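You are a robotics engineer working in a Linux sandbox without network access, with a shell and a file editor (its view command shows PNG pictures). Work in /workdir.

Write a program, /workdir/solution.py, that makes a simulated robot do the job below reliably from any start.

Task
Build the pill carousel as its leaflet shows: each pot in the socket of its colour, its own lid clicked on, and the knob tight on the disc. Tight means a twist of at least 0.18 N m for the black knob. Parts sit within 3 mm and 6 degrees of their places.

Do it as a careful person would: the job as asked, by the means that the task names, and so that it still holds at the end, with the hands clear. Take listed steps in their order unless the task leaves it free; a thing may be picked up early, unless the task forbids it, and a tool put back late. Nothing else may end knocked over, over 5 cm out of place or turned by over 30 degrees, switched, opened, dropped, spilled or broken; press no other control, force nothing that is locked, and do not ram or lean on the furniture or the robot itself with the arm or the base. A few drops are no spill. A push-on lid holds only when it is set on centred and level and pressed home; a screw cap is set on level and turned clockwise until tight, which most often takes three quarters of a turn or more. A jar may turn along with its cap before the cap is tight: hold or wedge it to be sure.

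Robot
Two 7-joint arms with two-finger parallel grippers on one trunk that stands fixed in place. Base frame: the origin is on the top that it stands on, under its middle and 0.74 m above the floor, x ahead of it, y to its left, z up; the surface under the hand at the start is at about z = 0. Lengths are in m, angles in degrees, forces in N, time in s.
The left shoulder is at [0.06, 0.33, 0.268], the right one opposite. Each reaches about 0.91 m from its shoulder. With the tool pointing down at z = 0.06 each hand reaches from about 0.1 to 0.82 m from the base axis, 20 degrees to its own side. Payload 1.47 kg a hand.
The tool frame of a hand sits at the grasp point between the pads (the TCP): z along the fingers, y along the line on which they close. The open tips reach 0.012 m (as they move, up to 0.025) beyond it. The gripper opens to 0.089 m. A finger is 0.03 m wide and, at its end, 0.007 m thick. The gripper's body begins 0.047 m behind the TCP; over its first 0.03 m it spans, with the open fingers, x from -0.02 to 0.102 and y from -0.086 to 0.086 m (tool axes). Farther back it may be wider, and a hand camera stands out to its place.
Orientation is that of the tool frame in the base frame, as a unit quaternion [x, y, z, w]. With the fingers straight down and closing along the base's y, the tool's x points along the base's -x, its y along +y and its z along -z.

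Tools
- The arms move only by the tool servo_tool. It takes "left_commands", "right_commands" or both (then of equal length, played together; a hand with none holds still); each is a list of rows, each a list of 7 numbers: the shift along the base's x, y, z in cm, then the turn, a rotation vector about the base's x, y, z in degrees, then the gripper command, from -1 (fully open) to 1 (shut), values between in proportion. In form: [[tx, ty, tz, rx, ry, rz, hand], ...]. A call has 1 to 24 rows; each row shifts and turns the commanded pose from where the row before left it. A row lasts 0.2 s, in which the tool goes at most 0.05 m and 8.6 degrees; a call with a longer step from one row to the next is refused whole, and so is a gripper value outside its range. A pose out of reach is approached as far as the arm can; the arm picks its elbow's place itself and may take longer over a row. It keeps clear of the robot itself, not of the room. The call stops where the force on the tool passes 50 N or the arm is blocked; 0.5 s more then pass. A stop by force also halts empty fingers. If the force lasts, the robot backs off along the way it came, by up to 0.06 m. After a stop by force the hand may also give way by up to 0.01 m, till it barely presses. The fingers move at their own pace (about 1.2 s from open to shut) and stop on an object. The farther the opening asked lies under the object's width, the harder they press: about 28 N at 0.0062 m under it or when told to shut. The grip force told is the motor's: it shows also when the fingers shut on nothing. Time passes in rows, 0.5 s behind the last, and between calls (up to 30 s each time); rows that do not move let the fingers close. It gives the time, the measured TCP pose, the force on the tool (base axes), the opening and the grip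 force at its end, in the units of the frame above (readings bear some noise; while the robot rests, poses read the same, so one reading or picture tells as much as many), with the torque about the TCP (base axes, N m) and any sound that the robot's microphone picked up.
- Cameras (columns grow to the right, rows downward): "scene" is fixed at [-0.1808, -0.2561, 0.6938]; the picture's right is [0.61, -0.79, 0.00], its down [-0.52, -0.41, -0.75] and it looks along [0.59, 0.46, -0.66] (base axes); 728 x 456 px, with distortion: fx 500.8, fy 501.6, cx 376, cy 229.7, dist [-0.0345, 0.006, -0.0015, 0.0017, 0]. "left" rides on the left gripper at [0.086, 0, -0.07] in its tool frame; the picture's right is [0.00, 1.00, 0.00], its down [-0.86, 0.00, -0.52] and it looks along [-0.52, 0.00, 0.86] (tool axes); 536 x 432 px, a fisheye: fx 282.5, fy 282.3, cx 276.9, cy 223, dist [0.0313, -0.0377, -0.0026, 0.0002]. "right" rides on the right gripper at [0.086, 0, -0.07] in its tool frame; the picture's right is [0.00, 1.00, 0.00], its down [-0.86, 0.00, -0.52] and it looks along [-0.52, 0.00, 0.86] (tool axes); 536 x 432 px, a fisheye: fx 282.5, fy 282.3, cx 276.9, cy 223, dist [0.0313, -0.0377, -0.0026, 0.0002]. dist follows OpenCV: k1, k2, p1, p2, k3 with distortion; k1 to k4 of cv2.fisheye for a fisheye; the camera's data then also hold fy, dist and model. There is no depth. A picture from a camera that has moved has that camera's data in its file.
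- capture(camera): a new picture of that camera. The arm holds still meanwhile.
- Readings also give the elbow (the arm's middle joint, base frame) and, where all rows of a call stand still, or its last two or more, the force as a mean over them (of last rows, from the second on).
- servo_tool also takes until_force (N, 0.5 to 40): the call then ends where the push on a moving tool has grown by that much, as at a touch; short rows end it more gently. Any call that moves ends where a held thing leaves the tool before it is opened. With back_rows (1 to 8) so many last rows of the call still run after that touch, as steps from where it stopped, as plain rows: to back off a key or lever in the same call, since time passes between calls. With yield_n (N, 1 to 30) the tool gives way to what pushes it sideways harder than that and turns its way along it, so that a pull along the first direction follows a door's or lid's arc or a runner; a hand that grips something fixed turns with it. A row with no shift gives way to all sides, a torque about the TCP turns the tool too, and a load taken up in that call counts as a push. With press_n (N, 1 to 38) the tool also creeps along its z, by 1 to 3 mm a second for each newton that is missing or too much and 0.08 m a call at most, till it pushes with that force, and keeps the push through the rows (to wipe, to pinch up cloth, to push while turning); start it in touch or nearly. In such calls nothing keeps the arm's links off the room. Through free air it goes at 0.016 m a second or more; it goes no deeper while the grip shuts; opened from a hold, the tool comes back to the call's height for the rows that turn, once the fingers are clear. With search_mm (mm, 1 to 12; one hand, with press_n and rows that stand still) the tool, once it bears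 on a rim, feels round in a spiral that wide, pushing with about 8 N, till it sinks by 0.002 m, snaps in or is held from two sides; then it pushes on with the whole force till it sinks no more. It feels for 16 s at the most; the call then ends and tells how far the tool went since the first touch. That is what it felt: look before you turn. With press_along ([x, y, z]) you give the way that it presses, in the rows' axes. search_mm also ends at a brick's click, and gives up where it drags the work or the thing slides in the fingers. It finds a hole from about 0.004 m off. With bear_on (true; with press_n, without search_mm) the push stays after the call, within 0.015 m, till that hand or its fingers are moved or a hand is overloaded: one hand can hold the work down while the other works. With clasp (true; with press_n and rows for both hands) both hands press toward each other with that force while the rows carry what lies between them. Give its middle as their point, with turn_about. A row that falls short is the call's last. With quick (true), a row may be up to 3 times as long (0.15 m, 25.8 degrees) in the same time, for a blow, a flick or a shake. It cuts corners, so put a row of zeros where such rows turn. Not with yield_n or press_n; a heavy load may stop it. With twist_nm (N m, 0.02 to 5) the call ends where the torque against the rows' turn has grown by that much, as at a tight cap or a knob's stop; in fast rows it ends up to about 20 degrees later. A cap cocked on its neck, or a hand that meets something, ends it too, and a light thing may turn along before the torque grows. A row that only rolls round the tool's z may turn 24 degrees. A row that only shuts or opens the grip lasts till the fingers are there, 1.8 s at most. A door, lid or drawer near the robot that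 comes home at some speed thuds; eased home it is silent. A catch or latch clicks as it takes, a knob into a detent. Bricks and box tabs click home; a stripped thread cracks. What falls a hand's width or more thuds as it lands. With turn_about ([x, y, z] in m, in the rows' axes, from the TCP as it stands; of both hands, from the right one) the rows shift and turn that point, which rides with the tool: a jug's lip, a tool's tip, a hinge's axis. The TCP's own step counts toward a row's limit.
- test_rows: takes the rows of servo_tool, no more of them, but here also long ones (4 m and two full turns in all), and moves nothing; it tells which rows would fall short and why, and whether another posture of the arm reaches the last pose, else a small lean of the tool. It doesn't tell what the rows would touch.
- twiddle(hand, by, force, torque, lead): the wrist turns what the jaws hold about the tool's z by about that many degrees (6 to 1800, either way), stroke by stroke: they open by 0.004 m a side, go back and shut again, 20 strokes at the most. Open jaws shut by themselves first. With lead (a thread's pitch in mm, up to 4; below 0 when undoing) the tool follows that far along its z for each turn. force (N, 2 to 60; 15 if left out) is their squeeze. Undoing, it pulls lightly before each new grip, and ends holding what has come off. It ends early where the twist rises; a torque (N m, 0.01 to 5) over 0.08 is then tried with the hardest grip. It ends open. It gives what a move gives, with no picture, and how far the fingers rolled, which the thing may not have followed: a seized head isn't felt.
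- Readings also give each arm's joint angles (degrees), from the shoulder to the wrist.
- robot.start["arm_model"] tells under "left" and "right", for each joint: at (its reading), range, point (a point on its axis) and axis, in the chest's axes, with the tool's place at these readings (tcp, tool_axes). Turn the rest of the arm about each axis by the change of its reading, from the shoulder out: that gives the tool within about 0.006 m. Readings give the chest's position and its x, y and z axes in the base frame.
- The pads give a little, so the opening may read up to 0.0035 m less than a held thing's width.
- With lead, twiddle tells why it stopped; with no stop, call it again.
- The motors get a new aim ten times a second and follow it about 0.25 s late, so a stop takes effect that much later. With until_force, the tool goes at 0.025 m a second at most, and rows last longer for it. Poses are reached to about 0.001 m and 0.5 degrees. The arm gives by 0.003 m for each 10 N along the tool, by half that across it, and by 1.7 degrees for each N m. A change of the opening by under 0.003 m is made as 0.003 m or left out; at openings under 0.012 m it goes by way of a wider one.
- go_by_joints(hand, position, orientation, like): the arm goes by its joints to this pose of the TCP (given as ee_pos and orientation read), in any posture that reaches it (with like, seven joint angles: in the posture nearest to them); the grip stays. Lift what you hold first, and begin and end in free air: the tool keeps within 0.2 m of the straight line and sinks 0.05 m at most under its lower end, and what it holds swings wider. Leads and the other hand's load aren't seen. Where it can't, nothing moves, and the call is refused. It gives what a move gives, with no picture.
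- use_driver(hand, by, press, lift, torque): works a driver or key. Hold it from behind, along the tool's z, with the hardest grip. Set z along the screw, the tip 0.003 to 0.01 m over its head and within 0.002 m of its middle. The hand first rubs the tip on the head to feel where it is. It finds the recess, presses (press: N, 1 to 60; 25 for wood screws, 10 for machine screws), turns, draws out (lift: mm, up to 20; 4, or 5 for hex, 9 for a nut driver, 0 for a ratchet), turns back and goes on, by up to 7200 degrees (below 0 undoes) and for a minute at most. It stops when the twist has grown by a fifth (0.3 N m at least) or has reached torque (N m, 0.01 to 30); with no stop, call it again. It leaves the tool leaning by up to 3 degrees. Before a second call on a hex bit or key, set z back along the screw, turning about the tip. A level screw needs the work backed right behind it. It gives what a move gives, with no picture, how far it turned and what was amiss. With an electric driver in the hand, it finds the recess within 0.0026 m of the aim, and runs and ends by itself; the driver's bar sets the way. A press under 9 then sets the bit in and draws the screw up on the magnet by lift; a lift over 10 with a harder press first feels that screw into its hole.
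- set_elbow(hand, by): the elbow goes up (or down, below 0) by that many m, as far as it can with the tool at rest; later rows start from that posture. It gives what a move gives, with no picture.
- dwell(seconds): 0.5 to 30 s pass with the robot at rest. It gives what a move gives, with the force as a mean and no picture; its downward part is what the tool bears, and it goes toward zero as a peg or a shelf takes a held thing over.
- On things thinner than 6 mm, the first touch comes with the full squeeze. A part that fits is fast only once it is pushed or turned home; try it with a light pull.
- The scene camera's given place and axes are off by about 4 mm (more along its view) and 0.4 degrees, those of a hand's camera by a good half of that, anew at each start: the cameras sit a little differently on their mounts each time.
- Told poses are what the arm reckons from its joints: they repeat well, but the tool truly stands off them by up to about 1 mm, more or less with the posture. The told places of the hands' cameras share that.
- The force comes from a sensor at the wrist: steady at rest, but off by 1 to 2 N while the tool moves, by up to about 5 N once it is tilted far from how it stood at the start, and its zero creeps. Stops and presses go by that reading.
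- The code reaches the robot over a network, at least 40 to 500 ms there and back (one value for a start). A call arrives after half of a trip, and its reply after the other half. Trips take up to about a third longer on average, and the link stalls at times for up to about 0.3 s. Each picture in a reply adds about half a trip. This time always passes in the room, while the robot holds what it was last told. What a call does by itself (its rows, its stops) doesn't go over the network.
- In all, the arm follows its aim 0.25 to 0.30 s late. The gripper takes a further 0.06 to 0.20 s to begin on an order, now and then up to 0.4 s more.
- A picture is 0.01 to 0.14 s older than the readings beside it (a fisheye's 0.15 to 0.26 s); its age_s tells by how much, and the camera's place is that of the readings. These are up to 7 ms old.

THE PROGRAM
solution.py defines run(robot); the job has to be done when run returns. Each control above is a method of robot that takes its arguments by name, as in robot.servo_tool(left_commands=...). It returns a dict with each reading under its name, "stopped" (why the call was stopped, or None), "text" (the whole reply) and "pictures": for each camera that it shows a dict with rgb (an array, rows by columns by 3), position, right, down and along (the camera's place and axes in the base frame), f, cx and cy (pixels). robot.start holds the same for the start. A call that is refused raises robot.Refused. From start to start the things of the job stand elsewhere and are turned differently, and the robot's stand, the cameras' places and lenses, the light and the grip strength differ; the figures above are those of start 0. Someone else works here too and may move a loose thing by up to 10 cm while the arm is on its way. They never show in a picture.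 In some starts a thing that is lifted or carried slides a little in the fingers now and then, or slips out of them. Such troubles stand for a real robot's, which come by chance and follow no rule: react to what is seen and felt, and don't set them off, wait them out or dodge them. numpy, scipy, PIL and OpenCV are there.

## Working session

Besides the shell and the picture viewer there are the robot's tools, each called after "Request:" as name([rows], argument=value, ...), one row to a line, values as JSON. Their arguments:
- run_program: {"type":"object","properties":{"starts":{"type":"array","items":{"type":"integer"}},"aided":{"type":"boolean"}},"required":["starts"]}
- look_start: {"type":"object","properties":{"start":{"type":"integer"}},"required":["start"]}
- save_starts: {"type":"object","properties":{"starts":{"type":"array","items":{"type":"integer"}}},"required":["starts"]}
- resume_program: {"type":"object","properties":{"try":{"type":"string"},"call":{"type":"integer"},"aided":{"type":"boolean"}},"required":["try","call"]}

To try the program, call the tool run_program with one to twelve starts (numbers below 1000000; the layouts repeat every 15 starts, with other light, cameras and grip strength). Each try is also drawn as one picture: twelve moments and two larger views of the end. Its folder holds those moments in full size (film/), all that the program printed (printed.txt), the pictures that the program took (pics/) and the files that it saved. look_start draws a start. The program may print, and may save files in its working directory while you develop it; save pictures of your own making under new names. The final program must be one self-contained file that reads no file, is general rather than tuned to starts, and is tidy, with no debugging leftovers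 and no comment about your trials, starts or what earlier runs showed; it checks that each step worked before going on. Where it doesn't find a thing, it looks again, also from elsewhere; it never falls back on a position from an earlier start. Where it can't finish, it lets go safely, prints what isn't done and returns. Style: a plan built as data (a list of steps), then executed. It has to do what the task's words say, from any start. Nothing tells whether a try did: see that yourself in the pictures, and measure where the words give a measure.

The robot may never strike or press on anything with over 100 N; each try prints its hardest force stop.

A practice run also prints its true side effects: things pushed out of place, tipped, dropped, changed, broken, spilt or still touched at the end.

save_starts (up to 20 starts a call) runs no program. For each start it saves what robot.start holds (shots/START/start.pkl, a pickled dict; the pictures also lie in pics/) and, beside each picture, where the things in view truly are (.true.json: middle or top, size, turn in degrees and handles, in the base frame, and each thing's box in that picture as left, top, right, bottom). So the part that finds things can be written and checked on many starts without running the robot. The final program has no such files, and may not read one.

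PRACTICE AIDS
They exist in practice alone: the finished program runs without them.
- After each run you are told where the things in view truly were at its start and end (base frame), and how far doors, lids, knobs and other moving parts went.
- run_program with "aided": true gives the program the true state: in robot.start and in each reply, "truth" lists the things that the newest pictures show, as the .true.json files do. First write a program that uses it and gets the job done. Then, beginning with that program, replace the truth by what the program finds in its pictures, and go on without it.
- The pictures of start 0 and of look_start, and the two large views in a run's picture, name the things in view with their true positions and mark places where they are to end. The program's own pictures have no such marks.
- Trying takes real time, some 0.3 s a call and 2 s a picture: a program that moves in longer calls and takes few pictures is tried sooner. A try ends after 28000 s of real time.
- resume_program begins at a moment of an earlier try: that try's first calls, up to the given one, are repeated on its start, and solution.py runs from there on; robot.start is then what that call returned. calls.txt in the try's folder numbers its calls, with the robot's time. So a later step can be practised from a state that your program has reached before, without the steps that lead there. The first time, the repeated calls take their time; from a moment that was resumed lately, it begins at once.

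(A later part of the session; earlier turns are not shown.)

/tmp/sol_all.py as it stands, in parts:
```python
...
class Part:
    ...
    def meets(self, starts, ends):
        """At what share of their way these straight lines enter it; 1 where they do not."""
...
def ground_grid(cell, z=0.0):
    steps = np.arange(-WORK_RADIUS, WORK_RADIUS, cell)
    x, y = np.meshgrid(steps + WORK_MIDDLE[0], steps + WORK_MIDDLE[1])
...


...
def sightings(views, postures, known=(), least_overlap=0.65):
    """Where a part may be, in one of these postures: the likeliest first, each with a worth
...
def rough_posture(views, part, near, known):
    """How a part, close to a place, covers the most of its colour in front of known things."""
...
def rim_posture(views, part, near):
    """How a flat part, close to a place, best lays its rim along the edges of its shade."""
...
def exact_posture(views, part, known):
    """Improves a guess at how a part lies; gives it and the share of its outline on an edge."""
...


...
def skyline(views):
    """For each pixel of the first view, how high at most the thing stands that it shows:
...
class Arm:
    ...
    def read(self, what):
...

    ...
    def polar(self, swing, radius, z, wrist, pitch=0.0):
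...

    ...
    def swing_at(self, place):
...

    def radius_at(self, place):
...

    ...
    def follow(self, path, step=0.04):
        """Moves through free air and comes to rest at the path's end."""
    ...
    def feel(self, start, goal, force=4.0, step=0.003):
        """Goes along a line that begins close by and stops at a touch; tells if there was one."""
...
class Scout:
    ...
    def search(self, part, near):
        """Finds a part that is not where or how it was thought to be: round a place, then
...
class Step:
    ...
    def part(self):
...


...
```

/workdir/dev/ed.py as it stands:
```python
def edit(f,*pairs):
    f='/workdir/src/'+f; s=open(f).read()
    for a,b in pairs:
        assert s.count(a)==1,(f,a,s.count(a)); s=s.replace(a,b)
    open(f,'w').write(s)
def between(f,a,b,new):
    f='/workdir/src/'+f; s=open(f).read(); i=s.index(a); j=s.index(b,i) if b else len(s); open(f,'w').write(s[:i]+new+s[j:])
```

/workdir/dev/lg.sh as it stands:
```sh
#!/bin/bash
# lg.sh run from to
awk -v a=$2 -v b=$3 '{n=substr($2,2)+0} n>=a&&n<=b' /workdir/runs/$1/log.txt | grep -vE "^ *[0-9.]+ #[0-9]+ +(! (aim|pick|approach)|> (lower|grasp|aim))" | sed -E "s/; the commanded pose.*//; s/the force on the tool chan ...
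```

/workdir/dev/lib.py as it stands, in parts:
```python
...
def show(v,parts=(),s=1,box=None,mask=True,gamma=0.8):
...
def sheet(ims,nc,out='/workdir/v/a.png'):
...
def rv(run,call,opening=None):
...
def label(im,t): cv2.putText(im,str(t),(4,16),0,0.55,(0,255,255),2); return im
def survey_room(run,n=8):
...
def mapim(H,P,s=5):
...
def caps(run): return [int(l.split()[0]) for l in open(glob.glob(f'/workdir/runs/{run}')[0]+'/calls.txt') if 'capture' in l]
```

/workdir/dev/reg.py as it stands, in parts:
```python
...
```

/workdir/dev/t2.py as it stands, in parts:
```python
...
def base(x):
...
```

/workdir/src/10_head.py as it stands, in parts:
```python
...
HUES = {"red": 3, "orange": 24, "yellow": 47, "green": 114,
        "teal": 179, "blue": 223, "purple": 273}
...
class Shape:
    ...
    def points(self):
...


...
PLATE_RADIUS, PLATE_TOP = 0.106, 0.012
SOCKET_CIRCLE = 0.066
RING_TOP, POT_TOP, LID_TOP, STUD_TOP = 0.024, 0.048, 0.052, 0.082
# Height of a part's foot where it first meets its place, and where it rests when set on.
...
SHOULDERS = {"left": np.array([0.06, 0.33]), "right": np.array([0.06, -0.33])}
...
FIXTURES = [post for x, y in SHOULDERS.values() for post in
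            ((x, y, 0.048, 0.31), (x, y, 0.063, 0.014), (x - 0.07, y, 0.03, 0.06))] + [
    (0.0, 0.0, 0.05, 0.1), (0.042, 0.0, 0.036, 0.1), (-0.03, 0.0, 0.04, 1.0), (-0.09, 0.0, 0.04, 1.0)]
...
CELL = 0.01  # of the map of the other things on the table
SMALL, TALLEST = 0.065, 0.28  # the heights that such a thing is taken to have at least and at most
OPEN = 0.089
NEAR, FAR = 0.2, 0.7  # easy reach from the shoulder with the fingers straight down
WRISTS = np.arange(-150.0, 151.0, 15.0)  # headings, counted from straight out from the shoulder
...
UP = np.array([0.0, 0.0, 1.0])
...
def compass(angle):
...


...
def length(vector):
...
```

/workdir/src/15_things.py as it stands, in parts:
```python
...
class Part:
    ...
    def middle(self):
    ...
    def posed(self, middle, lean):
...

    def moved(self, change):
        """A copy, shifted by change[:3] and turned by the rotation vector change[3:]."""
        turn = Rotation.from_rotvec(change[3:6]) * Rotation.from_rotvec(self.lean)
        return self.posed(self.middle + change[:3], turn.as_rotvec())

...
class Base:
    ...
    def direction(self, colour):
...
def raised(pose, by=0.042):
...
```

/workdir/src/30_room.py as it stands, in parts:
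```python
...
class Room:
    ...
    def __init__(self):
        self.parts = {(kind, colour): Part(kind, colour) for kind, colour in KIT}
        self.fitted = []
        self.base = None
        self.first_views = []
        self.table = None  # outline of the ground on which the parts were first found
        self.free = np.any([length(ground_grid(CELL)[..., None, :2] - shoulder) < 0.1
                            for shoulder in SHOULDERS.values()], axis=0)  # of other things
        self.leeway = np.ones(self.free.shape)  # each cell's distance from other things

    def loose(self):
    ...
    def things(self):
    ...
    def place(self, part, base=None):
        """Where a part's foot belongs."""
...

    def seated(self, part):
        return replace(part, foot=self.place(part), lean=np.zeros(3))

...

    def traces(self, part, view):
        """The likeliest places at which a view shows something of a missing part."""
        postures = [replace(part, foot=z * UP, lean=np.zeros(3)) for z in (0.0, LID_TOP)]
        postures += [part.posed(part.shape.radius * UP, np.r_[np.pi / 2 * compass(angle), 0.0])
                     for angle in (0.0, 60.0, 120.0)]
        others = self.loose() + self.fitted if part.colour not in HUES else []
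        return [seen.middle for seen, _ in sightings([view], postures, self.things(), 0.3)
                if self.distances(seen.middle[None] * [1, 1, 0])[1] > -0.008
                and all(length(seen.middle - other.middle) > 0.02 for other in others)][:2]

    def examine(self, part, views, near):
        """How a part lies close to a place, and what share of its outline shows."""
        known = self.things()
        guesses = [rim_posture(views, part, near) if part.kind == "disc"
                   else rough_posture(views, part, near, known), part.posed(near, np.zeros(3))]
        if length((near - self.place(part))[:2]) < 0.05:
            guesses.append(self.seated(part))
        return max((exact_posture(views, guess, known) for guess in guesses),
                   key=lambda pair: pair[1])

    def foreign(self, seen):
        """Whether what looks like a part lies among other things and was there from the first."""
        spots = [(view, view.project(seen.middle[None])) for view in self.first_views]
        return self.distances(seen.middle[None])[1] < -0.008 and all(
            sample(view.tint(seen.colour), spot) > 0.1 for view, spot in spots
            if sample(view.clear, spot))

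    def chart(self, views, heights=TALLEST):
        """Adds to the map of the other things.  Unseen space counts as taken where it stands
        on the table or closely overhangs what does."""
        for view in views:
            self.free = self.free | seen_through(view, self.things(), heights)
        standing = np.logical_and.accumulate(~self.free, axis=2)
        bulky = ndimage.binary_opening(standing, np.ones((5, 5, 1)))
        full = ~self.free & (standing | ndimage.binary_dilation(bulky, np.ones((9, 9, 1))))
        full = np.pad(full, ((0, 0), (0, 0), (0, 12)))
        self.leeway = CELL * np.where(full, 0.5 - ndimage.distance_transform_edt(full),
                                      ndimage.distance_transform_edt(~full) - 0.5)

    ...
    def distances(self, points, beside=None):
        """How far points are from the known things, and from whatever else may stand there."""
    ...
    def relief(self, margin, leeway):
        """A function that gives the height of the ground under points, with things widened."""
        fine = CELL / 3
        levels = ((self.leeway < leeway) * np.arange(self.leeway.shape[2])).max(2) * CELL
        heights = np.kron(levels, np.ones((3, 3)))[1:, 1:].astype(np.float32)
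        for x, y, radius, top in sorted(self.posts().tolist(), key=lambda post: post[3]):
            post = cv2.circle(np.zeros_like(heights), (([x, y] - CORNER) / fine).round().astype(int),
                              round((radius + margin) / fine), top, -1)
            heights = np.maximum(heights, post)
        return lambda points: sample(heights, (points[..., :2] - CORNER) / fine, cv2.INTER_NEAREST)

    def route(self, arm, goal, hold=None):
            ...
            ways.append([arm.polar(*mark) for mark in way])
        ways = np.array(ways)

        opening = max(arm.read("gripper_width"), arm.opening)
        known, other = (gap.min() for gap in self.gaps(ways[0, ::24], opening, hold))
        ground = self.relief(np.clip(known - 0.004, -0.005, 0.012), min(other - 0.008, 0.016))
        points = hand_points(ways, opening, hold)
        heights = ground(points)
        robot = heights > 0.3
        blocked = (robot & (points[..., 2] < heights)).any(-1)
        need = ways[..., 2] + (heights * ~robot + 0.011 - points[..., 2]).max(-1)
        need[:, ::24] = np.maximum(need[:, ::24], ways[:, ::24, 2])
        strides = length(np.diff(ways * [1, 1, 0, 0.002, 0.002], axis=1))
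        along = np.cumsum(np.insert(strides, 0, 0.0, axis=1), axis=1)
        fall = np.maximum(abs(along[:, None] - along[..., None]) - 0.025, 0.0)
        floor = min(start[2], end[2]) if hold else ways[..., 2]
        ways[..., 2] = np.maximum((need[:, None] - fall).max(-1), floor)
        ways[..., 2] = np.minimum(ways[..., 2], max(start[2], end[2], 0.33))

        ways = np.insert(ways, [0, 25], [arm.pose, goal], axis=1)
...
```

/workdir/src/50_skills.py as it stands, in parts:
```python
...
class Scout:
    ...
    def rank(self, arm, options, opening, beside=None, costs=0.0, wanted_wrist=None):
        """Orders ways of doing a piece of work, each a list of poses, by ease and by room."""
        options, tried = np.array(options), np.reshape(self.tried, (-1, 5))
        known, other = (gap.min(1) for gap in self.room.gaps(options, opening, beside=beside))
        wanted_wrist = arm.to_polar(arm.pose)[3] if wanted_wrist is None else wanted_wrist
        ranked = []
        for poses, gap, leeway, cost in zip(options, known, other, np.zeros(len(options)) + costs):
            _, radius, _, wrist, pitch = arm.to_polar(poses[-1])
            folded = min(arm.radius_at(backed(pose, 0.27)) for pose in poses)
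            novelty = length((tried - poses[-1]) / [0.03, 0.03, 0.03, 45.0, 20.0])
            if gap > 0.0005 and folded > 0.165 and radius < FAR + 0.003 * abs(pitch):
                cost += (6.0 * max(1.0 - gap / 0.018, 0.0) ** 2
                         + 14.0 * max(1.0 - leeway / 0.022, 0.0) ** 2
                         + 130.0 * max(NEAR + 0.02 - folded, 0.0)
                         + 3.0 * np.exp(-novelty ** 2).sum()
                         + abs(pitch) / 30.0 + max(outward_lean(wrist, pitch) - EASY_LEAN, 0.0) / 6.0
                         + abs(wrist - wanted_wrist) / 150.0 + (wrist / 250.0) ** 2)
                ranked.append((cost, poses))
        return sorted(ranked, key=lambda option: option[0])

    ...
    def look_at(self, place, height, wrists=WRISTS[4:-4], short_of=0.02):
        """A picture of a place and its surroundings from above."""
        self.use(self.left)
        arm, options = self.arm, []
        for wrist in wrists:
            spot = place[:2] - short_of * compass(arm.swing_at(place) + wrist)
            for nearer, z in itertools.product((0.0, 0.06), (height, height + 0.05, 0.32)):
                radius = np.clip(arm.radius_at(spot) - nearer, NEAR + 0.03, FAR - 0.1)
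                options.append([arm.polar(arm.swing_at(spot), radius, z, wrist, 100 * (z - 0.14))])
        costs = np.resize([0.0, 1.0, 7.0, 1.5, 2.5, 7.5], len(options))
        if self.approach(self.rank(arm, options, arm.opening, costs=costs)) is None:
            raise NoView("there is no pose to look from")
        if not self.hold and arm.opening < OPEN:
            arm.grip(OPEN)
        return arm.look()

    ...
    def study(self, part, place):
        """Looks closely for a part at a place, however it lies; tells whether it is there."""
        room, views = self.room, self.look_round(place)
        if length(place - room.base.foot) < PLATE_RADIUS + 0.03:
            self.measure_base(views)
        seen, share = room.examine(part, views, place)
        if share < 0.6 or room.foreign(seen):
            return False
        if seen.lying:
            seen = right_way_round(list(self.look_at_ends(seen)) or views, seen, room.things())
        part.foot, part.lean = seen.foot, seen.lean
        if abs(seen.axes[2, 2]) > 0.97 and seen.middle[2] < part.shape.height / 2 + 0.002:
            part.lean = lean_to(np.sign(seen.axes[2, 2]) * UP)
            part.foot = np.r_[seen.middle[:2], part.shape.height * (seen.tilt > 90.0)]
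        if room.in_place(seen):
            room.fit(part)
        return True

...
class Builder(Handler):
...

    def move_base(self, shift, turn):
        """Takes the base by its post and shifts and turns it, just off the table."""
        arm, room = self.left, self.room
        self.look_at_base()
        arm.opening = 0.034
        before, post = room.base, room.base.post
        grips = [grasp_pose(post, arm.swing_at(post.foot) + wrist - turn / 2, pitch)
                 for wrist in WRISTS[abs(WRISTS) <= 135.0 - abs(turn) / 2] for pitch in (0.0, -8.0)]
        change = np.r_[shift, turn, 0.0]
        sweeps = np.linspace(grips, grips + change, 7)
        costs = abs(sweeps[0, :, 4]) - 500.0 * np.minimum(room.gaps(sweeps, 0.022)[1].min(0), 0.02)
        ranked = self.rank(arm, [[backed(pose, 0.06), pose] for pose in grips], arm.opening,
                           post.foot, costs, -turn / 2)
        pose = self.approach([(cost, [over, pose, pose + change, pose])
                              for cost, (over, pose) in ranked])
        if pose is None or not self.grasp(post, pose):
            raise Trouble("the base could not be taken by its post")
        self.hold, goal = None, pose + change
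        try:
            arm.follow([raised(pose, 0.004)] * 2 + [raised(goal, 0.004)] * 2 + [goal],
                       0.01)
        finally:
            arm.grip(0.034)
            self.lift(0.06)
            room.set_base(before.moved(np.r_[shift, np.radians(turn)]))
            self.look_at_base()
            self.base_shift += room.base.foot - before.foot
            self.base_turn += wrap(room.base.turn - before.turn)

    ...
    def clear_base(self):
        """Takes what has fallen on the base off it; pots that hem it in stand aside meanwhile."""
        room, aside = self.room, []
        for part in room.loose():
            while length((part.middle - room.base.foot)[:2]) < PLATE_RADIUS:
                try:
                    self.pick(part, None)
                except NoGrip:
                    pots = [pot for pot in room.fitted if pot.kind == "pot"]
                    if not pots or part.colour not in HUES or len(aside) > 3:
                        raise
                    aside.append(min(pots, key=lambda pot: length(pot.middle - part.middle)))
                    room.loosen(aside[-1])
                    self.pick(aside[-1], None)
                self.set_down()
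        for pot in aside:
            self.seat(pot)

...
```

View /workdir/v/a.png

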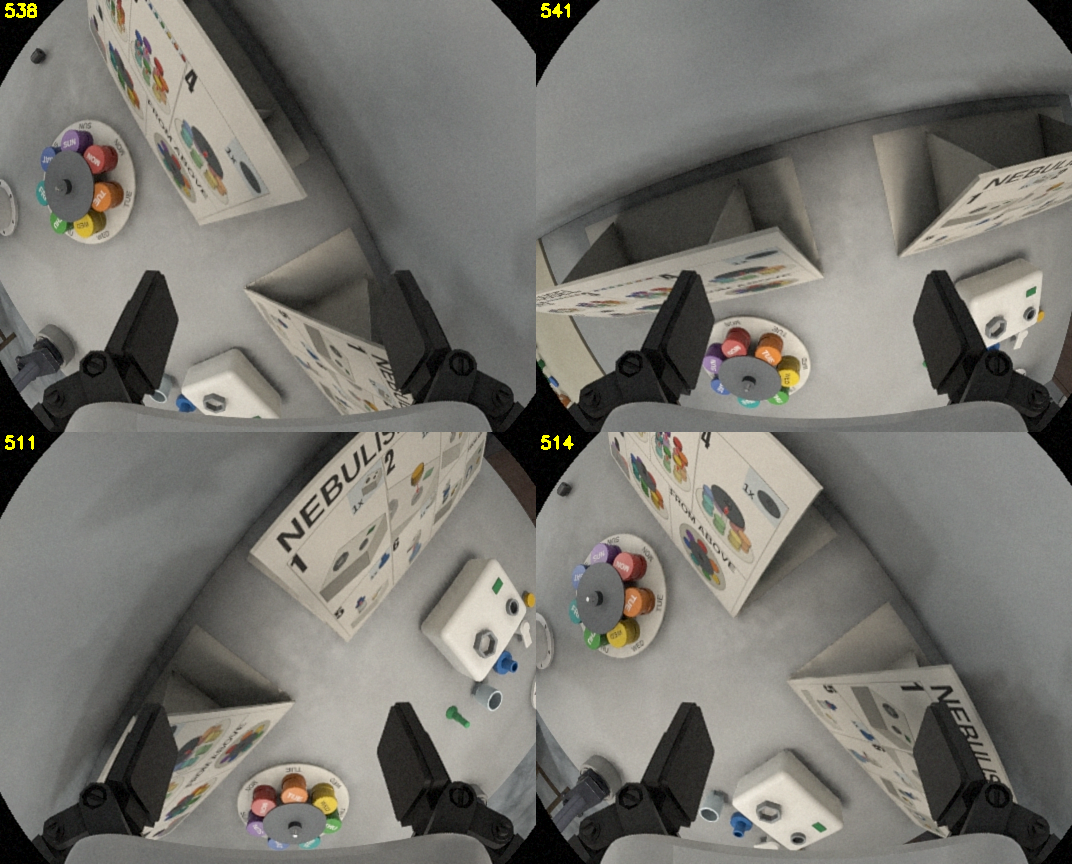

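View /workdir/runs/025_start57/film.png

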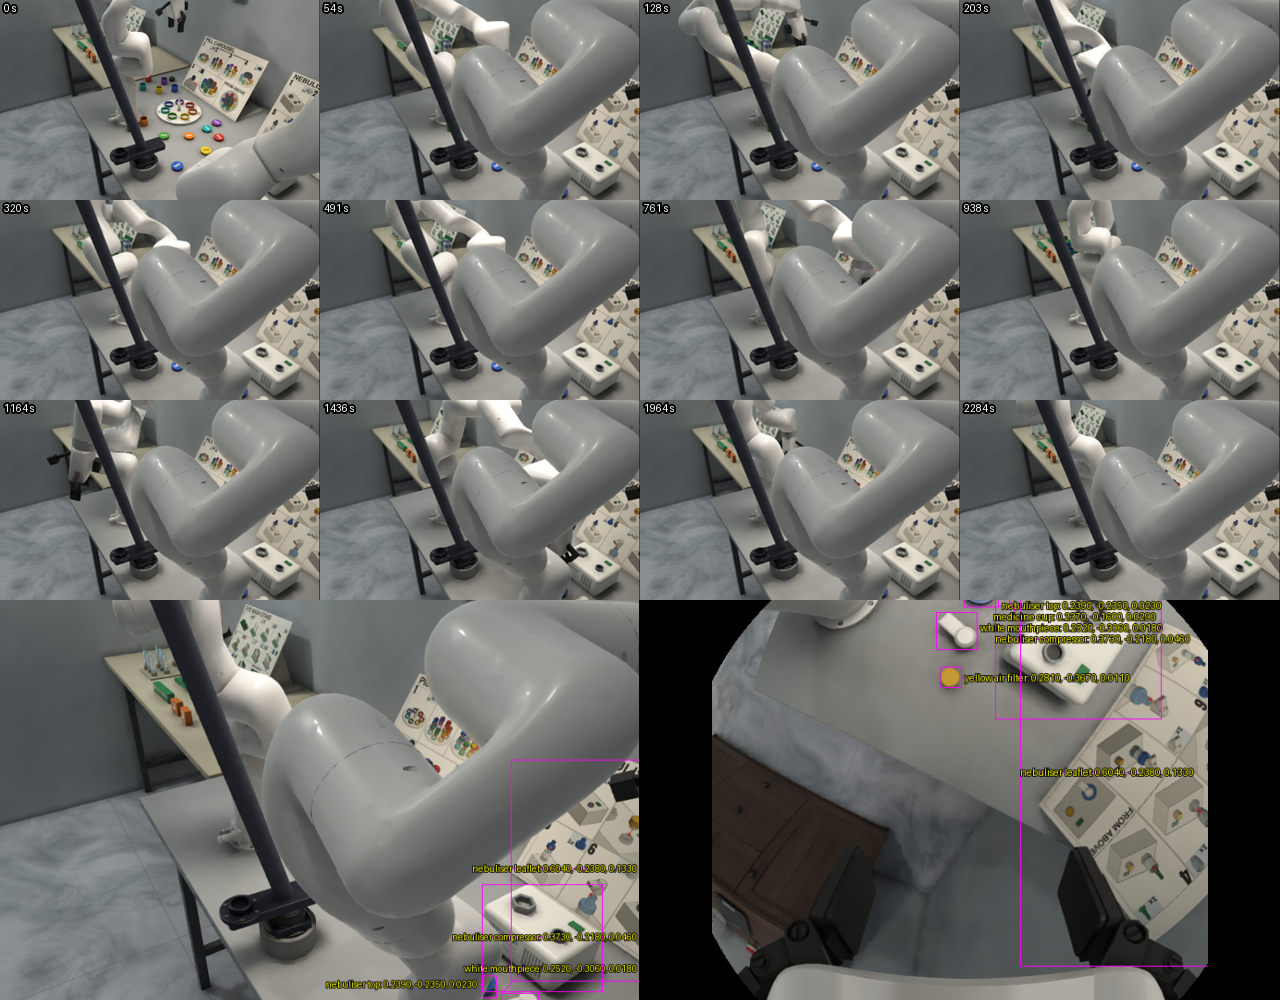

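```bash
cd /workdir/dev && for r in 47 51 57; do grep -E "> move_base|< measure_base" ../runs/025_start$r/log.txt | grep -A2 "> move_base" | grep -v '^--' | sed -E 's/^ *[0-9.]+ //; s/ +/ /g; s/measure_base True//; s/move_base/MB/' | paste -sd' '; done; ./lg.sh 025_start47 386 390 200; cat > a_tmp.py <<'E'
from cases import *
ims=[]
for run,c in (('025_start51',594),('025_start47',396)):
    cs=[k for k in caps(run) if k<=c][-2:]
    ims+=[label(show(rv(run,k),mask=False),k) for k in cs]
sheet(ims,2)
E
python3 a_tmp.py
```

```text
#116 > MB [0.044 0.0001 0. ],0.0000 #120 < measure_base list = True [0.2305 0.3316] 14.22 #131 < measure_base list = True [0.2743 0.332 ] 14.26 #153 > MB [ 0.0002 -0. 0. ],-120.0000 #157 < measure_base list = True [0.2744 0.3321] 14.19 #168 < measure_base list = True [0.2737 0.3331] -104.71 #380 > MB [ 0.0008 -0.0006 0. ],-105.0000 #384 < measure_base list = True [0.2738 0.3332] -104.58 #396 < measure_base list = True [0.2737 0.3343] 233.36 #397 > MB [ 0.0008 -0.0015 0. ],-85.0000 #400 < measure_base list = True [0.2737 0.334 ] 233.44 #411 < measure_base list = True [0.2743 0.3324] 150.18 #464 > MB [0. 0. 0.],-135.8211 #467 < measure_base list = True [0.2742 0.3323] 150.13 #478 < measure_base list = True [0.2743 0.3325] 12.70
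#115 > MB [ 0.0434 -0.0073 0. ],0.0000 #119 < measure_base list = True [0.2353 0.346 ] 9.30 #133 < measure_base list = True [0.2778 0.3382] 9.45 #133 > MB [ 0.0004 -0.0019 0. ],100.0000 #136 < measure_base list = True [0.2777 0.3379] 9.41 #147 < measure_base list = True [0.2774 0.3354] 108.19 #281 > MB [0.0018 0.0114 0. ],0.0000 #284 < measure_base list = True [0.2789 0.3349] 108.05 #295 < measure_base list = True [0.2804 0.3464] 108.24 #295 > MB [0.0002 0.0021 0. ],55.0000 #298 < measure_base list = True [0.2803 0.3461] 108.22 #310 < measure_base list = True [0.2803 0.3476] 162.12 #512 > MB [0.0001 0.0011 0. ],105.0000 #516 < measure_base list = True [0.2799 0.3484] 162.12 #527 < measure_base list = True [0.2784 0.3489] 261.96 #579 > MB [0. 0. 0.],107.1398 #582 < measure_base list = True [0.2787 0.3487] 262.01 #594 < measure_base list = True [0.2766 0.3462] 296.61 #595 > MB [0. 0. 0.],72.5390 #598 < measure_base list = True [0.276 0.3462] 296.61 #609 < measure_base list = True [0.2748 0.3467] 368.23
#186 > MB [ 0.0315 -0.0307 0. ],0.0000 #190 < measure_base list = True [0.2944 0.27 ] 7.00 #201 < measure_base list = True [0.3257 0.2391] 7.00
 755.7 #386 . servo 15 [0.2744,0.3333,0.1234] F [0.3,0.5,-0.1] Tz 0.0 w 0.034 0.1 ez 0.4859 
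 755.7 #386 < approach [ 0.2738 0.3332 0.0635 83.3657 0. ] [(0,-8.7)] [ 0.866 0.214 0.064 82.5 0. ] J[ 19 -52 -23 173 -21 59 98]
 760.0 #387 . servo 16 {uf: 6.0} [0.2733,0.3334,0.0634] F [0.2,0.5,0.0] Tz 0.0 w 0.034 0.1 ez 0.5262 
 761.9 #388 . servo 1 [0.2736,0.3332,0.0636] F [1.8,0.4,0.0] Tz 0.08 w 0.0177 20.5 ez 0.5262 
 761.9 #388 < grasp = True 
 766.8 #389 . servo 20 [0.2754,0.3332,0.0665] F [-5.5,-0.3,9.2] Tz 0.05 w 0.0177 20.8 ez 0.4959 
 768.9 #390 . servo 1 [0.2753,0.3332,0.0664] F [0.0,0.6,-0.2] Tz 0.01 w 0.0337 0.1 ez 0.496 
```

View /workdir/v/a.png

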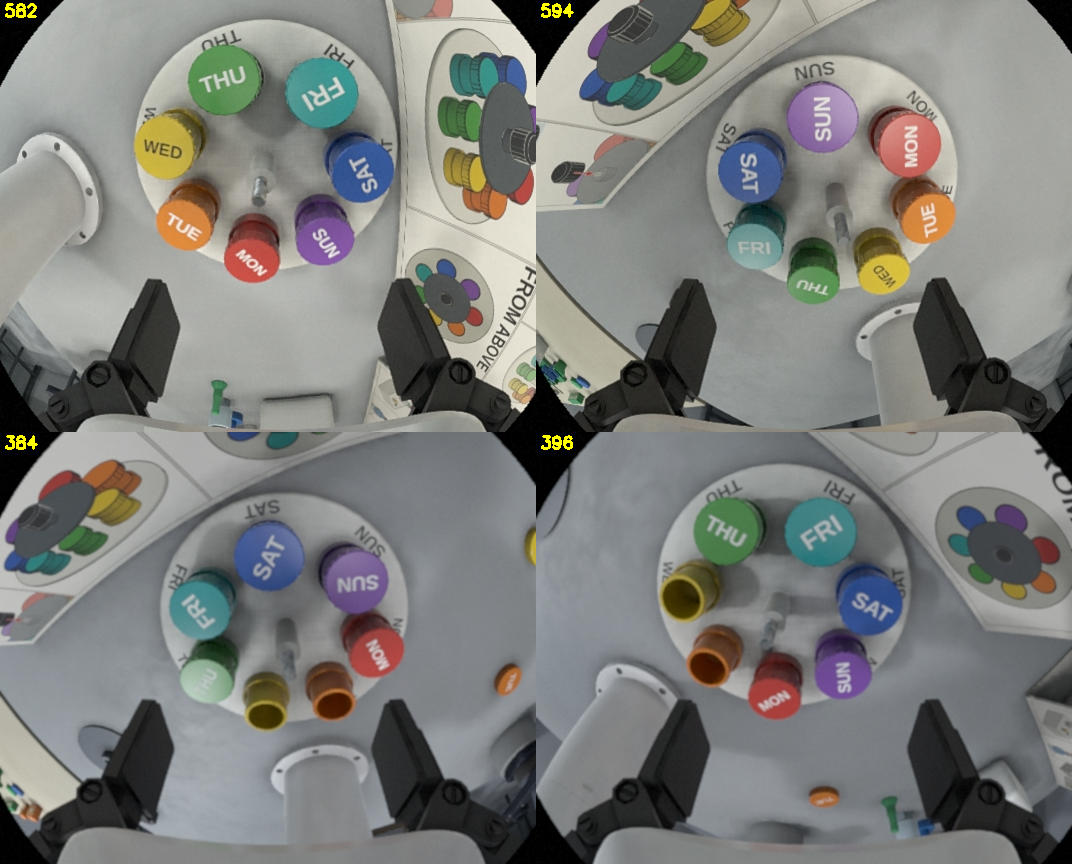

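```bash
cd /workdir/dev && cat > a_tmp.py <<'E'
import glob,re
for d in sorted(glob.glob('/workdir/runs/0[12][0-9]_*')):
    if int(d.split('/')[-1][:3])<16: continue
    try: L=open(d+'/log.txt').read().split('\n')
    except: continue
    o=[]
    for l in L:
        m=re.search(r'#(\d+) +< approach +(list)? *=? *\[(.*?)\] \[\((\d+), (-?[\d.]+)\)',l)
        if m and float(m[5])>11:
            p=[float(x) for x in m[3].split()]
            if p[2]>0.13: o.append('#%s c%.0f (%.2f,%.2f,%.2f)'%(m[1],float(m[5]),*p[:3]))
    if o: print(d.split('/')[-1],' '.join(o[:12]))
E
python3 a_tmp.py
```

```text
016_start2 #31 c14 (0.29,0.33,0.19)
017_start2 #31 c14 (0.29,0.33,0.19)
017_start6 #31 c25 (0.29,0.36,0.19) #275 c25 (0.29,0.36,0.19)
020_start17 #31 c15 (0.29,0.34,0.19)
022_start31 #624 c11 (0.34,0.22,0.19) #755 c13 (0.34,0.22,0.14) #858 c16 (0.34,0.22,0.19) #1059 c18 (0.34,0.21,0.19)
022_start38 #671 c24 (-0.08,0.51,0.19) #721 c49 (-0.12,0.72,0.19) #728 c52 (-0.09,0.70,0.19) #734 c51 (-0.10,0.78,0.19) #754 c264 (-0.17,0.30,0.19) #761 c270 (-0.16,0.27,0.19) #768 c346 (-0.16,0.26,0.19) #805 c132 (-0.06,-0.17,0.14) #942 c115 (-0.16,0.39,0.19) #949 c71 (-0.16,0.38,0.19) #956 c126 (-0.17,0.35,0.19) #1084 c24 (-0.08,0.51,0.14)
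024_start31 #1106 c11 (0.38,0.25,0.19) #1136 c12 (0.33,0.26,0.19) #1139 c12 (0.41,0.23,0.19) #1152 c12 (0.35,0.28,0.14) #1155 c12 (0.38,0.25,0.14) #1158 c12 (0.34,0.24,0.19) #1178 c12 (0.34,0.24,0.14) #1181 c12 (0.32,0.26,0.14) #1184 c12 (0.41,0.25,0.19) #1201 c12 (0.42,0.26,0.14) #1204 c14 (0.39,0.25,0.19) #1207 c13 (0.41,0.23,0.14)
024_start38 #1664 c11 (0.00,0.55,0.19) #1670 c22 (-0.04,0.60,0.19) #1677 c14 (-0.06,0.57,0.14) #1704 c69 (0.52,-0.03,0.19) #1710 c47 (0.51,-0.01,0.19) #1717 c89 (0.54,-0.01,0.14) #1729 c75 (0.54,-0.03,0.19) #1736 c51 (0.54,-0.03,0.19) #1744 c71 (0.52,-0.05,0.19) #1808 c53 (-0.09,0.50,0.19) #1814 c155 (-0.10,0.49,0.19) #1822 c132 (-0.15,0.50,0.19)
024_start43 #431 c13 (0.28,0.24,0.14) #460 c14 (0.28,0.24,0.19) #490 c15 (0.28,0.26,0.14) #509 c12 (0.32,0.28,0.14) #515 c15 (0.28,0.26,0.19) #540 c12 (0.32,0.30,0.19) #547 c19 (0.28,0.24,0.14) #569 c13 (0.29,0.30,0.14) #579 c20 (0.28,0.24,0.19) #598 c14 (0.29,0.30,0.19) #605 c21 (0.28,0.26,0.14) #630 c15 (0.29,0.29,0.14)
025_start47 #44 c15 (0.29,0.34,0.19)
025_start51 #40 c14 (0.29,0.36,0.19) #366 c15 (0.29,0.36,0.19)
025_start57 #697 c217 (-0.13,0.21,0.19) #789 c11 (0.60,0.07,0.32) #844 c13 (0.56,0.00,0.32) #850 c12 (0.55,0.02,0.32) #853 c14 (0.58,0.03,0.32) #868 c13 (0.57,0.08,0.32) #871 c11 (0.56,0.11,0.32) #874 c14 (0.59,0.12,0.32) #965 c224 (-0.11,0.17,0.14) #1028 c222 (-0.13,0.20,0.19) #1035 c11 (-0.16,0.28,0.32) #1085 c15 (0.58,0.03,0.32)
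```

```bash
cd /workdir/dev && cat > a_tmp.py <<'E'
from ed import *
edit('10_head.py',
('''SMALL, TALLEST = 0.065, 0.28  # the heights that such a thing is taken to have at least and at most
''','''SMALL, TALLEST = 0.065, 0.28  # the heights that such a thing is taken to have at least and at most
ELBOW_ROOM = 0.5  # farther from the shoulders, whatever is not seen through may be a wall
'''),
('''RING_TOP, POT_TOP, LID_TOP, STUD_TOP''','''RING_TOP, POT_TOP, LID_TOP, STUD_TOP'''))
edit('15_things.py',
('''    def moved(self, change):
        """A copy, shifted''','''    def resting(self, spot, step):
        """Copies that stand on a spot, or lie there on their side in steps of direction."""
        shape, angles = self.shape, np.arange(0.0, 180.0 * (self.kind != "disc"), step)
        return [self.posed(spot + shape.height / 2 * UP, np.zeros(3))] + [
            self.posed(spot + shape.radius * UP, np.r_[np.pi / 2 * compass(angle), 0.0])
            for angle in angles]

    def moved(self, change):
        """A copy, shifted'''))
between('30_room.py','    def traces(','    def foreign(','''    def traces(self, part, view):
        """The likeliest places at which a view shows something of a missing part."""
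        postures = part.resting(np.zeros(3), 60.0) + part.resting(LID_TOP * UP, 180.0)[:1]
        taken = [(x, y, radius + 0.008) for x, y, radius, _ in FIXTURES]
        if part.colour not in HUES:
            taken += [(*other.middle[:2], 0.02) for other in self.loose()]
        places = [seen.middle for seen, _ in sightings([view], postures, self.things(), 0.3)
                  if seen.middle[2] < LID_TOP or self.over_base(seen.middle)]
        return [place for place in places if self.distances(place[None] * [1, 1, 0])[1] > -0.008
                and all(length(place[:2] - [x, y]) > radius for x, y, radius in taken)][:2]

    def examine(self, part, views, near):
        """How a part lies close to a place, and what share of its outline shows."""
        known = self.things()
        rough = (rim_posture(views, part, near) if part.kind == "disc"
                 else rough_posture(views, part, near, known))
        ground = np.r_[rough.middle[:2], PLATE_TOP * self.over_base(rough.middle)]
        guesses = [rough, part.posed(near, np.zeros(3)), *part.resting(ground, 22.5)]
        if length((near - self.place(part))[:2]) < 0.05:
            guesses.append(self.seated(part))
        return max((exact_posture(views, guess, known) for guess in guesses),
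                   key=lambda pair: pair[1])

''')
edit('30_room.py',
('''        self.free = np.any([length(ground_grid(CELL)[..., None, :2] - shoulder) < 0.1
                            for shoulder in SHOULDERS.values()], axis=0)  # of other things
''','''        self.reach = np.min([length(ground_grid(CELL)[..., None, :2] - shoulder)
                             for shoulder in SHOULDERS.values()], axis=0)
        self.free = self.reach < 0.1  # of other things
'''),
('''    def seated(self, part):''','''    def over_base(self, place, margin=0.0):
        return length((place - self.base.foot)[:2]) < PLATE_RADIUS + margin

    def seated(self, part):'''),
('''        full = np.pad(full, ((0, 0), (0, 0), (0, 12)))
''','''        full = np.dstack([full] + [bulky[..., -1:] & (self.reach > ELBOW_ROOM)] * 12)
'''),
('''        heights = np.kron(levels, np.ones((3, 3)))[1:, 1:].astype(np.float32)
''','''        levels[self.leeway[..., -1] < leeway] = 1.0
        heights = np.kron(levels, np.ones((3, 3)))[1:, 1:].astype(np.float32)
'''),
('''        robot = heights > 0.3
        blocked = (robot & (points[..., 2] < heights)).any(-1)
        need = ways[..., 2] + (heights * ~robot + 0.011 - points[..., 2]).max(-1)
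''','''        too_high = heights > 0.3
        blocked = (too_high & (points[..., 2] < heights)).any(-1)
        need = ways[..., 2] + (heights * ~too_high + 0.011 - points[..., 2]).max(-1)
'''))
edit('50_skills.py',
('''            if gap > 0.0005 and folded > 0.165 and radius < FAR + 0.003 * abs(pitch):
''','''            if (gap > 0.0005 and leeway > -0.02 and folded > 0.165
                    and radius < FAR + 0.003 * abs(pitch)):
'''),
('''        arm, options = self.arm, []
        for wrist in wrists:
            spot = place[:2] - short_of * compass(arm.swing_at(place) + wrist)
            for nearer, z in itertools.product((0.0, 0.06), (height, height + 0.05, 0.32)):
                radius = np.clip(arm.radius_at(spot) - nearer, NEAR + 0.03, FAR - 0.1)
                options.append([arm.polar(arm.swing_at(spot), radius, z, wrist, 100 * (z - 0.14))])
        costs = np.resize([0.0, 1.0, 7.0, 1.5, 2.5, 7.5], len(options))
''','''        arm, options, costs = self.arm, [], []
        for wrist, nearer, higher in itertools.product(wrists, (0.0, 0.06, 0.12), (0.0, 0.05, 0.1)):
            spot = place[:2] - short_of * compass(arm.swing_at(place) + wrist)
            radius = np.clip(arm.radius_at(spot) - nearer, NEAR + 0.03, FAR - 0.1)
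            z = min(height + higher, 0.32)
            options.append([arm.polar(arm.swing_at(spot), radius, z, wrist, 100.0 * (z - 0.14))])
            costs.append(420.0 * (nearer ** 2 + higher ** 2))
'''),
('''        if length(place - room.base.foot) < PLATE_RADIUS + 0.03:
''','''        if room.over_base(place, 0.03):
'''),
('''            while length((part.middle - room.base.foot)[:2]) < PLATE_RADIUS:
''','''            while room.over_base(part.middle):
'''),
('''            arm.follow([raised(pose, 0.004)] * 2 + [raised(goal, 0.004)] * 2 + [goal],
                       0.01)
''','''            arm.follow([raised(pose, 0.004)] * 2 + [raised(goal, 0.004)], 0.01)
            arm.feel(raised(goal, 0.004), goal, step=0.001)
'''))
E
python3 a_tmp.py; python3 reg.py 025_start57 knob; python3 reg.py '02[0-3]*' | awk '{print}' | cut -c1-100 | head -80
```

```text
02557 462 black knob 1  share 0.95 [0.455 0.534 0.013] tilt 179 None
02557 498 black knob 0  share 0.96 [0.313 0.542 0.017] tilt 90 None
02557 514 black knob 0  share 0.27 [ 0.664 -0.01   0.014] tilt 91 None
02557 523 black knob 0  share 0.56 [0.336 0.286 0.03 ] tilt 88 None
02557 535 black knob 0  share 0.21 [0.325 0.238 0.083] tilt 3 None
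02557 563 black knob 1  share 1.00 [0.313 0.542 0.017] tilt 90 None
02557 1176 black knob 1  share 0.96 [0.313 0.544 0.017] tilt 90 None
02557 1209 black knob 1  share 0.99 [0.318 0.531 0.017] tilt 89 None
02016 288 green lid 1 off 1 share 0.96 [-0.  0.  1.] tilt 2 0
02024 403 grey disc 0 off 1 share 0.82 [-0.  1. -0.] tilt 0 0
02024 415 grey disc 0 off 386 share 0.35 [-110. -307.   22.] tilt 3 0
02024 424 grey disc 0 off 347 share 0.31 [-114. -306.   30.] tilt 23 0
02024 441 grey disc 0 off 296 share 0.24 [-106. -309.   33.] tilt 5 0
02024 506 grey disc 1 off 2 share 0.91 [-0.  1. -0.] tilt 0 0
02231 165 yellow pot 1 off 1 share 0.92 [0. 1. 1.] tilt 1 0
02231 192 yellow pot 1 off 2 share 0.88 [-0. -0.  2.] tilt 25 21
02231 232 red pot 1 off 3 share 0.94 [-0.  1.  1.] tilt 90 90
02231 265 red pot 1 off 0 share 0.97 [-0.  0.  1.] tilt 180 180
02231 296 red pot 0 off 39 share 0.89 [ 0. -0.  1.] tilt 90 90
02231 305 red pot 0 off 207 share 0.00 [ 110. -173.    1.] tilt 92 90
02231 323 red pot 0 off 74 share 0.16 [ 16. -24.  35.] tilt 107 90
02231 341 red pot 0 off 11 share 0.79 [ 0. -1.  1.] tilt 90 90
02233 126 yellow pot 1 off 3 share 0.98 [-0.  1.  0.] tilt 22 21
02233 175 green pot 1 off 1 share 0.92 [-0.  1.  0.] tilt 90 90
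02233 204 green pot 1 off 1 share 0.95 [-0.  1.  0.] tilt 90 90
02233 230 green pot 1 off 1 share 0.96 [-0. -0.  1.] tilt 1 0
02233 273 blue pot 1 off 1 share 0.93 [-0. -0.  0.] tilt 90 90
02233 302 blue pot 1 off 1 share 0.97 [-1.  0.  0.] tilt 0 0
02233 344 teal pot 1 off 1 share 0.96 [-0.  0.  0.] tilt 0 0
02233 472 yellow lid 1 off 1 share 0.91 [ 0. -0.  0.] tilt 2 0
02233 561 purple lid 1 off 2 share 0.90 [-0.  0.  1.] tilt 5 5
02233 591 purple lid 1 off 1 share 0.95 [0. 0. 1.] tilt 178 180
02233 631 blue lid 1 off 1 share 0.97 [0. 0. 1.] tilt 4 0
02233 690 purple lid 1 off 2 share 0.87 [ 1.  0. -1.] tilt 178 180
02233 727 purple lid 1 off 1 share 0.94 [-0.  1.  0.] tilt 177 180
02233 754 purple lid 1 off 1 share 0.82 [ 0.  0. -4.] tilt 176 180
02233 781 purple lid 1 off 1 share 0.92 [0. 0. 0.] tilt 110 110
02238 69 orange pot 1 off 10 share 0.94 [-0.  0.  1.] tilt 25 25
02238 222 blue pot 1 off 1 share 0.97 [-1. -0.  1.] tilt 90 90
02238 249 blue pot 1 off 1 share 0.97 [-0.  0.  0.] tilt 0 0
02238 290 red pot 1 off 1 share 0.99 [-0. -0.  1.] tilt 1 0
02238 317 red pot 1 off 2 share 1.00 [-0. -0.  1.] tilt 1 0
02238 360 red lid 1 off 7 share 0.89 [-0.  0.  1.] tilt 109 110
02238 386 red lid 1 off 1 share 1.00 [-0. -0.  0.] tilt 90 90
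02238 412 red lid 1 off 0 share 0.99 [-0.  0.  1.] tilt 3 0
02238 617 grey disc 0 off 16 share 0.88 [ 0. -0.  0.] tilt 0 0
02238 629 grey disc 0 off 250 share 0.15 [-270.  -73.   17.] tilt 44 0
02238 638 grey disc 0 off 64 share 0.87 [ 0. -0.  0.] tilt 0 0
02238 650 grey disc 0 off 42 share 0.92 [ 0. -0.  0.] tilt 0 0
02243 185 green pot 1 off 3 share 0.87 [ 0. -0.  1.] tilt 90 90
```

```bash
cd /workdir/dev && cat > a_tmp.py <<'E'
from ed import *
edit('30_room.py',
('''        return max((exact_posture(views, guess, known) for guess in guesses),
                   key=lambda pair: pair[1])
''','''        fits = [exact_posture(views, guess, known) for guess in guesses]
        return max([(seen, share * self.has_room(seen)) for seen, share in fits],
                   key=lambda pair: pair[1])

    def has_room(self, part):
        """Whether a part could lie like this without being deep in the fitted ones."""
        core = 0.4 * part.middle + 0.6 * part.points()
        return all(other.meets(core, core + 1e-4).min() == 1.0
                   for other in self.fitted if other.colour != part.colour)
'''))
E
python3 a_tmp.py; python3 reg.py 025_start57 knob | head -4;  python3 reg.py '024*' | awk '$5==1' | awk '{for(i=1;i<=NF;i++) if($i=="share" && $(i+1)<0.75) print}' | cut -c1-100
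cat > a_tmp.py <<'E'
from cases import *
ims=[]
for run in ('025_start57','025_start51','025_start47','025_start49','025_start46','025_start55'):
    B,V=survey_room(run); r=B.room
    cs=caps(run)[8:11]; G=[rv(run,c) for c in cs]; r.chart(G[:1],skyline(G))
    H=((r.leeway<0)*np.arange(r.leeway.shape[2])).max(2)*CELL
    im=mapim(H*0.27/0.39,r.things(),3); ims.append(label(im,run))
sheet(ims,3)
E
python3 a_tmp.py
```

```text
02557 462 black knob 1  share 0.95 [0.455 0.534 0.013] tilt 179 None
02557 498 black knob 0  share 0.96 [0.313 0.542 0.017] tilt 90 None
02557 514 black knob 0  share 0.27 [ 0.664 -0.01   0.014] tilt 91 None
02557 523 black knob 0  share 0.50 [0.334 0.286 0.023] tilt 89 None
02433 607 orange lid 1 off 4 share 0.63 [-1.  1.  1.] tilt 89 109
02433 633 orange lid 1 off 7 share 0.60 [ 1. -1.  3.] tilt 43 109
02433 742 orange lid 1 off 4 share 0.68 [ 0.  1. -0.] tilt 78 109
02433 920 orange lid 1 off 4 share 0.62 [ 2. -1.  3.] tilt 90 90
02433 952 orange lid 1 off 1 share 0.69 [-1. -0.  3.] tilt 91 90
02433 978 orange lid 1 off 1 share 0.52 [-0.  1.  2.] tilt 6 180
02433 1011 orange lid 1 off 1 share 0.66 [-0. -2.  1.] tilt 89 90
02433 1077 orange lid 1 off 6 share 0.57 [ 1. -0.  2.] tilt 96 120
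02433 1103 orange lid 1 off 6 share 0.68 [1. 1. 1.] tilt 54 120
02433 1124 orange lid 1 off 5 share 0.57 [0. 3. 1.] tilt 11 161
02433 1146 orange lid 1 off 3 share 0.58 [-2. -1.  4.] tilt 15 161
02433 1165 orange lid 1 off 5 share 0.54 [-2.  2.  6.] tilt 25 161
02438 1570 grey disc 1 off 1 share 0.66 [ 1. -1.  1.] tilt 7 7Traceback (most recent call last):
  File "/workdir/dev/reg.py", line 8, in <module>
    print(run[:3]+run[9:],call,name,int(ok),'off %.0f'%(1e3*length(place[:2]-t[0][:2])) if t else '','share %.2f'%share,err.round(0 if t else 3),'tilt %.0f'%seen.tilt,t and t[1],flush=True)
    ~~~~~^^^^^^^^^^^^^^^^^^^^^^^^^^^^^^^^^^^^^^^^^^^^^^^^^^^^^^^^^^^^^^^^^^^^^^^^^^^^^^^^^^^^^^^^^^^^^^^^^^^^^^^^^^^^^^^^^^^^^^^^^^^^^^^^^^^^^^^^^^^^^^^^^^^^^^^^^^^^^^^^^^^^^^^^^^^^^^^^^^^^
BrokenPipeError: [Errno 32] Broken pipe
Exception ignored on flushing sys.stdout:
BrokenPipeError: [Errno 32] Broken pipe
```

View /workdir/v/a.png

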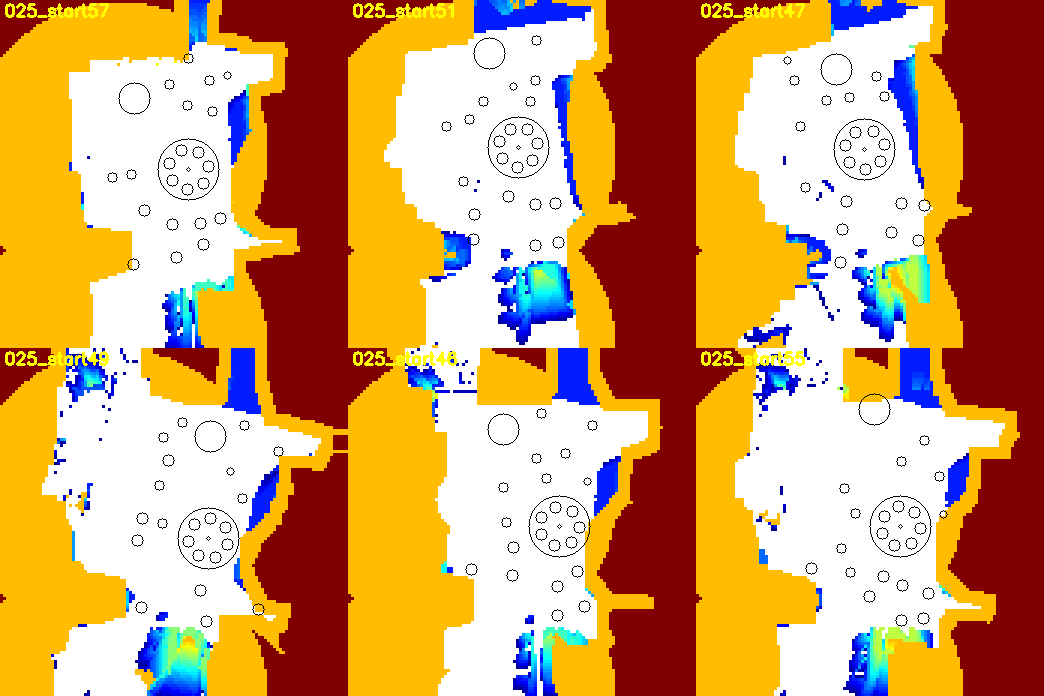

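```bash
cd /workdir/dev && grep -E "knob@" ../runs/025_start55/log.txt | sed -E 's/ +/ /g' | cut -c1-150 | head; cat > a_tmp.py <<'E'
from cases import *
for d in sorted(glob.glob('/workdir/runs/02[05]_*'))+sorted(glob.glob('/workdir/runs/01[67]_*')):
    run=d.split('/')[-1]
    B,V=survey_room(run); r=B.room
    k=r.parts['knob','black']
    print(run,[(s.foot[:2].round(3).tolist(),round(w,2),round(float(r.distances(s.middle[None])[1][0]),3)) for s,w in sightings(V,[replace(k,foot=np.zeros(3))])[:3]])
E
python3 a_tmp.py
```

```text
 605.6 #402 > seat black knob@[0.4895 0.2802 0. ]
 605.6 #402 > pick black knob@[0.4895 0.2802 0. ],90.0000
 619.0 #412 < measure black knob@[0.4895 0.2802 0. ],View = [ 0.0015 -0.0035 0. ] 
 619.0 #413 > grasp black knob@[0.491 0.2767 0. ],[ 0.4846 0.2758 0.0311 8.3868 15. ]
 632.6 #421 > search black knob@None,[0.485 0.2747 0.1115]
 655.9 #437 < study black knob@None,[0.505 0.2907 0.0105] = True middle [0.5044 0.2905 0.0105] tilt 0 az 0 TRUE None
 655.9 #437 > seat black knob@[0.5044 0.2905 0. ]
 655.9 #437 > pick black knob@[0.5044 0.2905 0. ],-90.0000
 664.7 #440 < measure black knob@[0.5044 0.2905 0. ],View = [-0.0006 0.0001 -0. ] 
 664.7 #441 > grasp black knob@[0.5038 0.2906 0. ],[ 0.4965 0.2913 0.0322 -5.0761 30. ]
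020_start16 [([0.467, 0.392], 1.29, 0.039), ([0.62, 0.237], 0.02, -0.108), ([0.671, 0.348], 0.02, -0.107)]
020_start17 [([-0.026, 0.636], 0.32, 0.029), ([0.203, -0.073], 0.05, -0.012), ([0.462, 0.249], 0.04, -0.038)]
020_start23 [([0.347, 0.406], 1.65, 0.183), ([-0.014, 0.298], 0.05, 0.024), ([0.649, 0.287], 0.04, -0.098)]
020_start24 [([0.473, 0.195], 1.07, 0.032), ([0.616, 0.268], 0.05, -0.108), ([0.343, 0.558], 0.02, 0.022)]
020_start25 [([0.492, 0.282], 1.99, 0.032), ([0.698, 0.364], 0.09, -0.092), ([0.618, 0.415], 0.06, -0.055)]
020_start26 [([0.512, 0.268], 1.06, 0.031), ([0.646, 0.17], 0.04, -0.101), ([0.714, 0.275], 0.02, -0.131)]
020_start28 [([0.271, 0.421], 1.67, 0.195), ([0.265, 0.614], 0.06, 0.08), ([0.664, 0.393], 0.03, -0.092)]
020_start29 [([0.629, 0.468], 0.05, -0.022), ([0.713, 0.32], 0.04, -0.105), ([0.635, 0.377], 0.03, -0.061)]
025_start46 [([0.464, 0.388], 1.18, 0.041), ([0.329, 0.598], 0.02, 0.078), ([0.665, 0.343], 0.01, -0.13)]
025_start47 [([-0.028, 0.633], 0.22, 0.025), ([0.461, 0.245], 0.03, -0.039), ([0.291, 0.567], 0.02, 0.023)]
025_start49 [([0.434, 0.423], 1.14, 0.1), ([0.703, 0.32], 0.02, -0.105), ([0.632, 0.379], 0.02, -0.054)]
025_start51 [([0.217, 0.548], 1.03, 0.093), ([0.169, -0.097], 0.06, -0.008), ([0.166, -0.076], 0.02, -0.005)]
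025_start54 [([0.478, 0.193], 0.94, 0.03), ([0.685, 0.375], 0.02, -0.128), ([0.608, 0.423], 0.01, -0.058)]
025_start55 [([0.49, 0.28], 1.34, 0.033), ([0.689, 0.363], 0.01, -0.102), ([0.709, 0.084], 0.01, -0.084)]
025_start57 [([0.422, 0.585], 1.32, 0.071), ([0.393, 0.446], 0.02, 0.04), ([0.313, 0.621], 0.02, 0.052)]
016_start0 [([0.504, 0.422], 2.23, 0.038), ([0.722, 0.347], 0.17, -0.098), ([0.638, 0.4], 0.08, -0.056)]
016_start2 [([-0.025, 0.639], 0.37, 0.029), ([0.466, 0.247], 0.06, -0.049), ([0.197, -0.073], 0.06, -0.009)]
016_start4 [([0.434, 0.426], 1.35, 0.105), ([0.711, 0.321], 0.03, -0.105), ([0.638, 0.38], 0.02, -0.058)]
016_start7 [([0.28, 0.561], 1.29, 0.129), ([0.716, 0.331], 0.02, -0.098), ([0.638, 0.387], 0.01, -0.065)]
017_start12 [([0.42, 0.584], 0.99, 0.07), ([0.312, 0.619], 0.02, 0.046), ([0.166, -0.002], 0.02, 0.078)]
017_start2 [([-0.024, 0.639], 0.35, 0.027), ([0.197, -0.073], 0.07, -0.01), ([0.465, 0.246], 0.06, -0.048)]
017_start3 [([0.368, 0.353], 1.91, 0.096), ([0.404, 0.387], 0.04, 0.13), ([0.728, 0.16], 0.03, -0.145)]
017_start5 [([0.192, 0.399], 1.33, 0.24), ([0.668, 0.368], 0.02, -0.088), ([0.595, 0.417], 0.01, -0.059)]
017_start6 [([0.212, 0.55], 0.92, 0.114), ([0.171, -0.075], 0.01, -0.008), ([0.533, 0.426], 0.0, -0.155)]
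```

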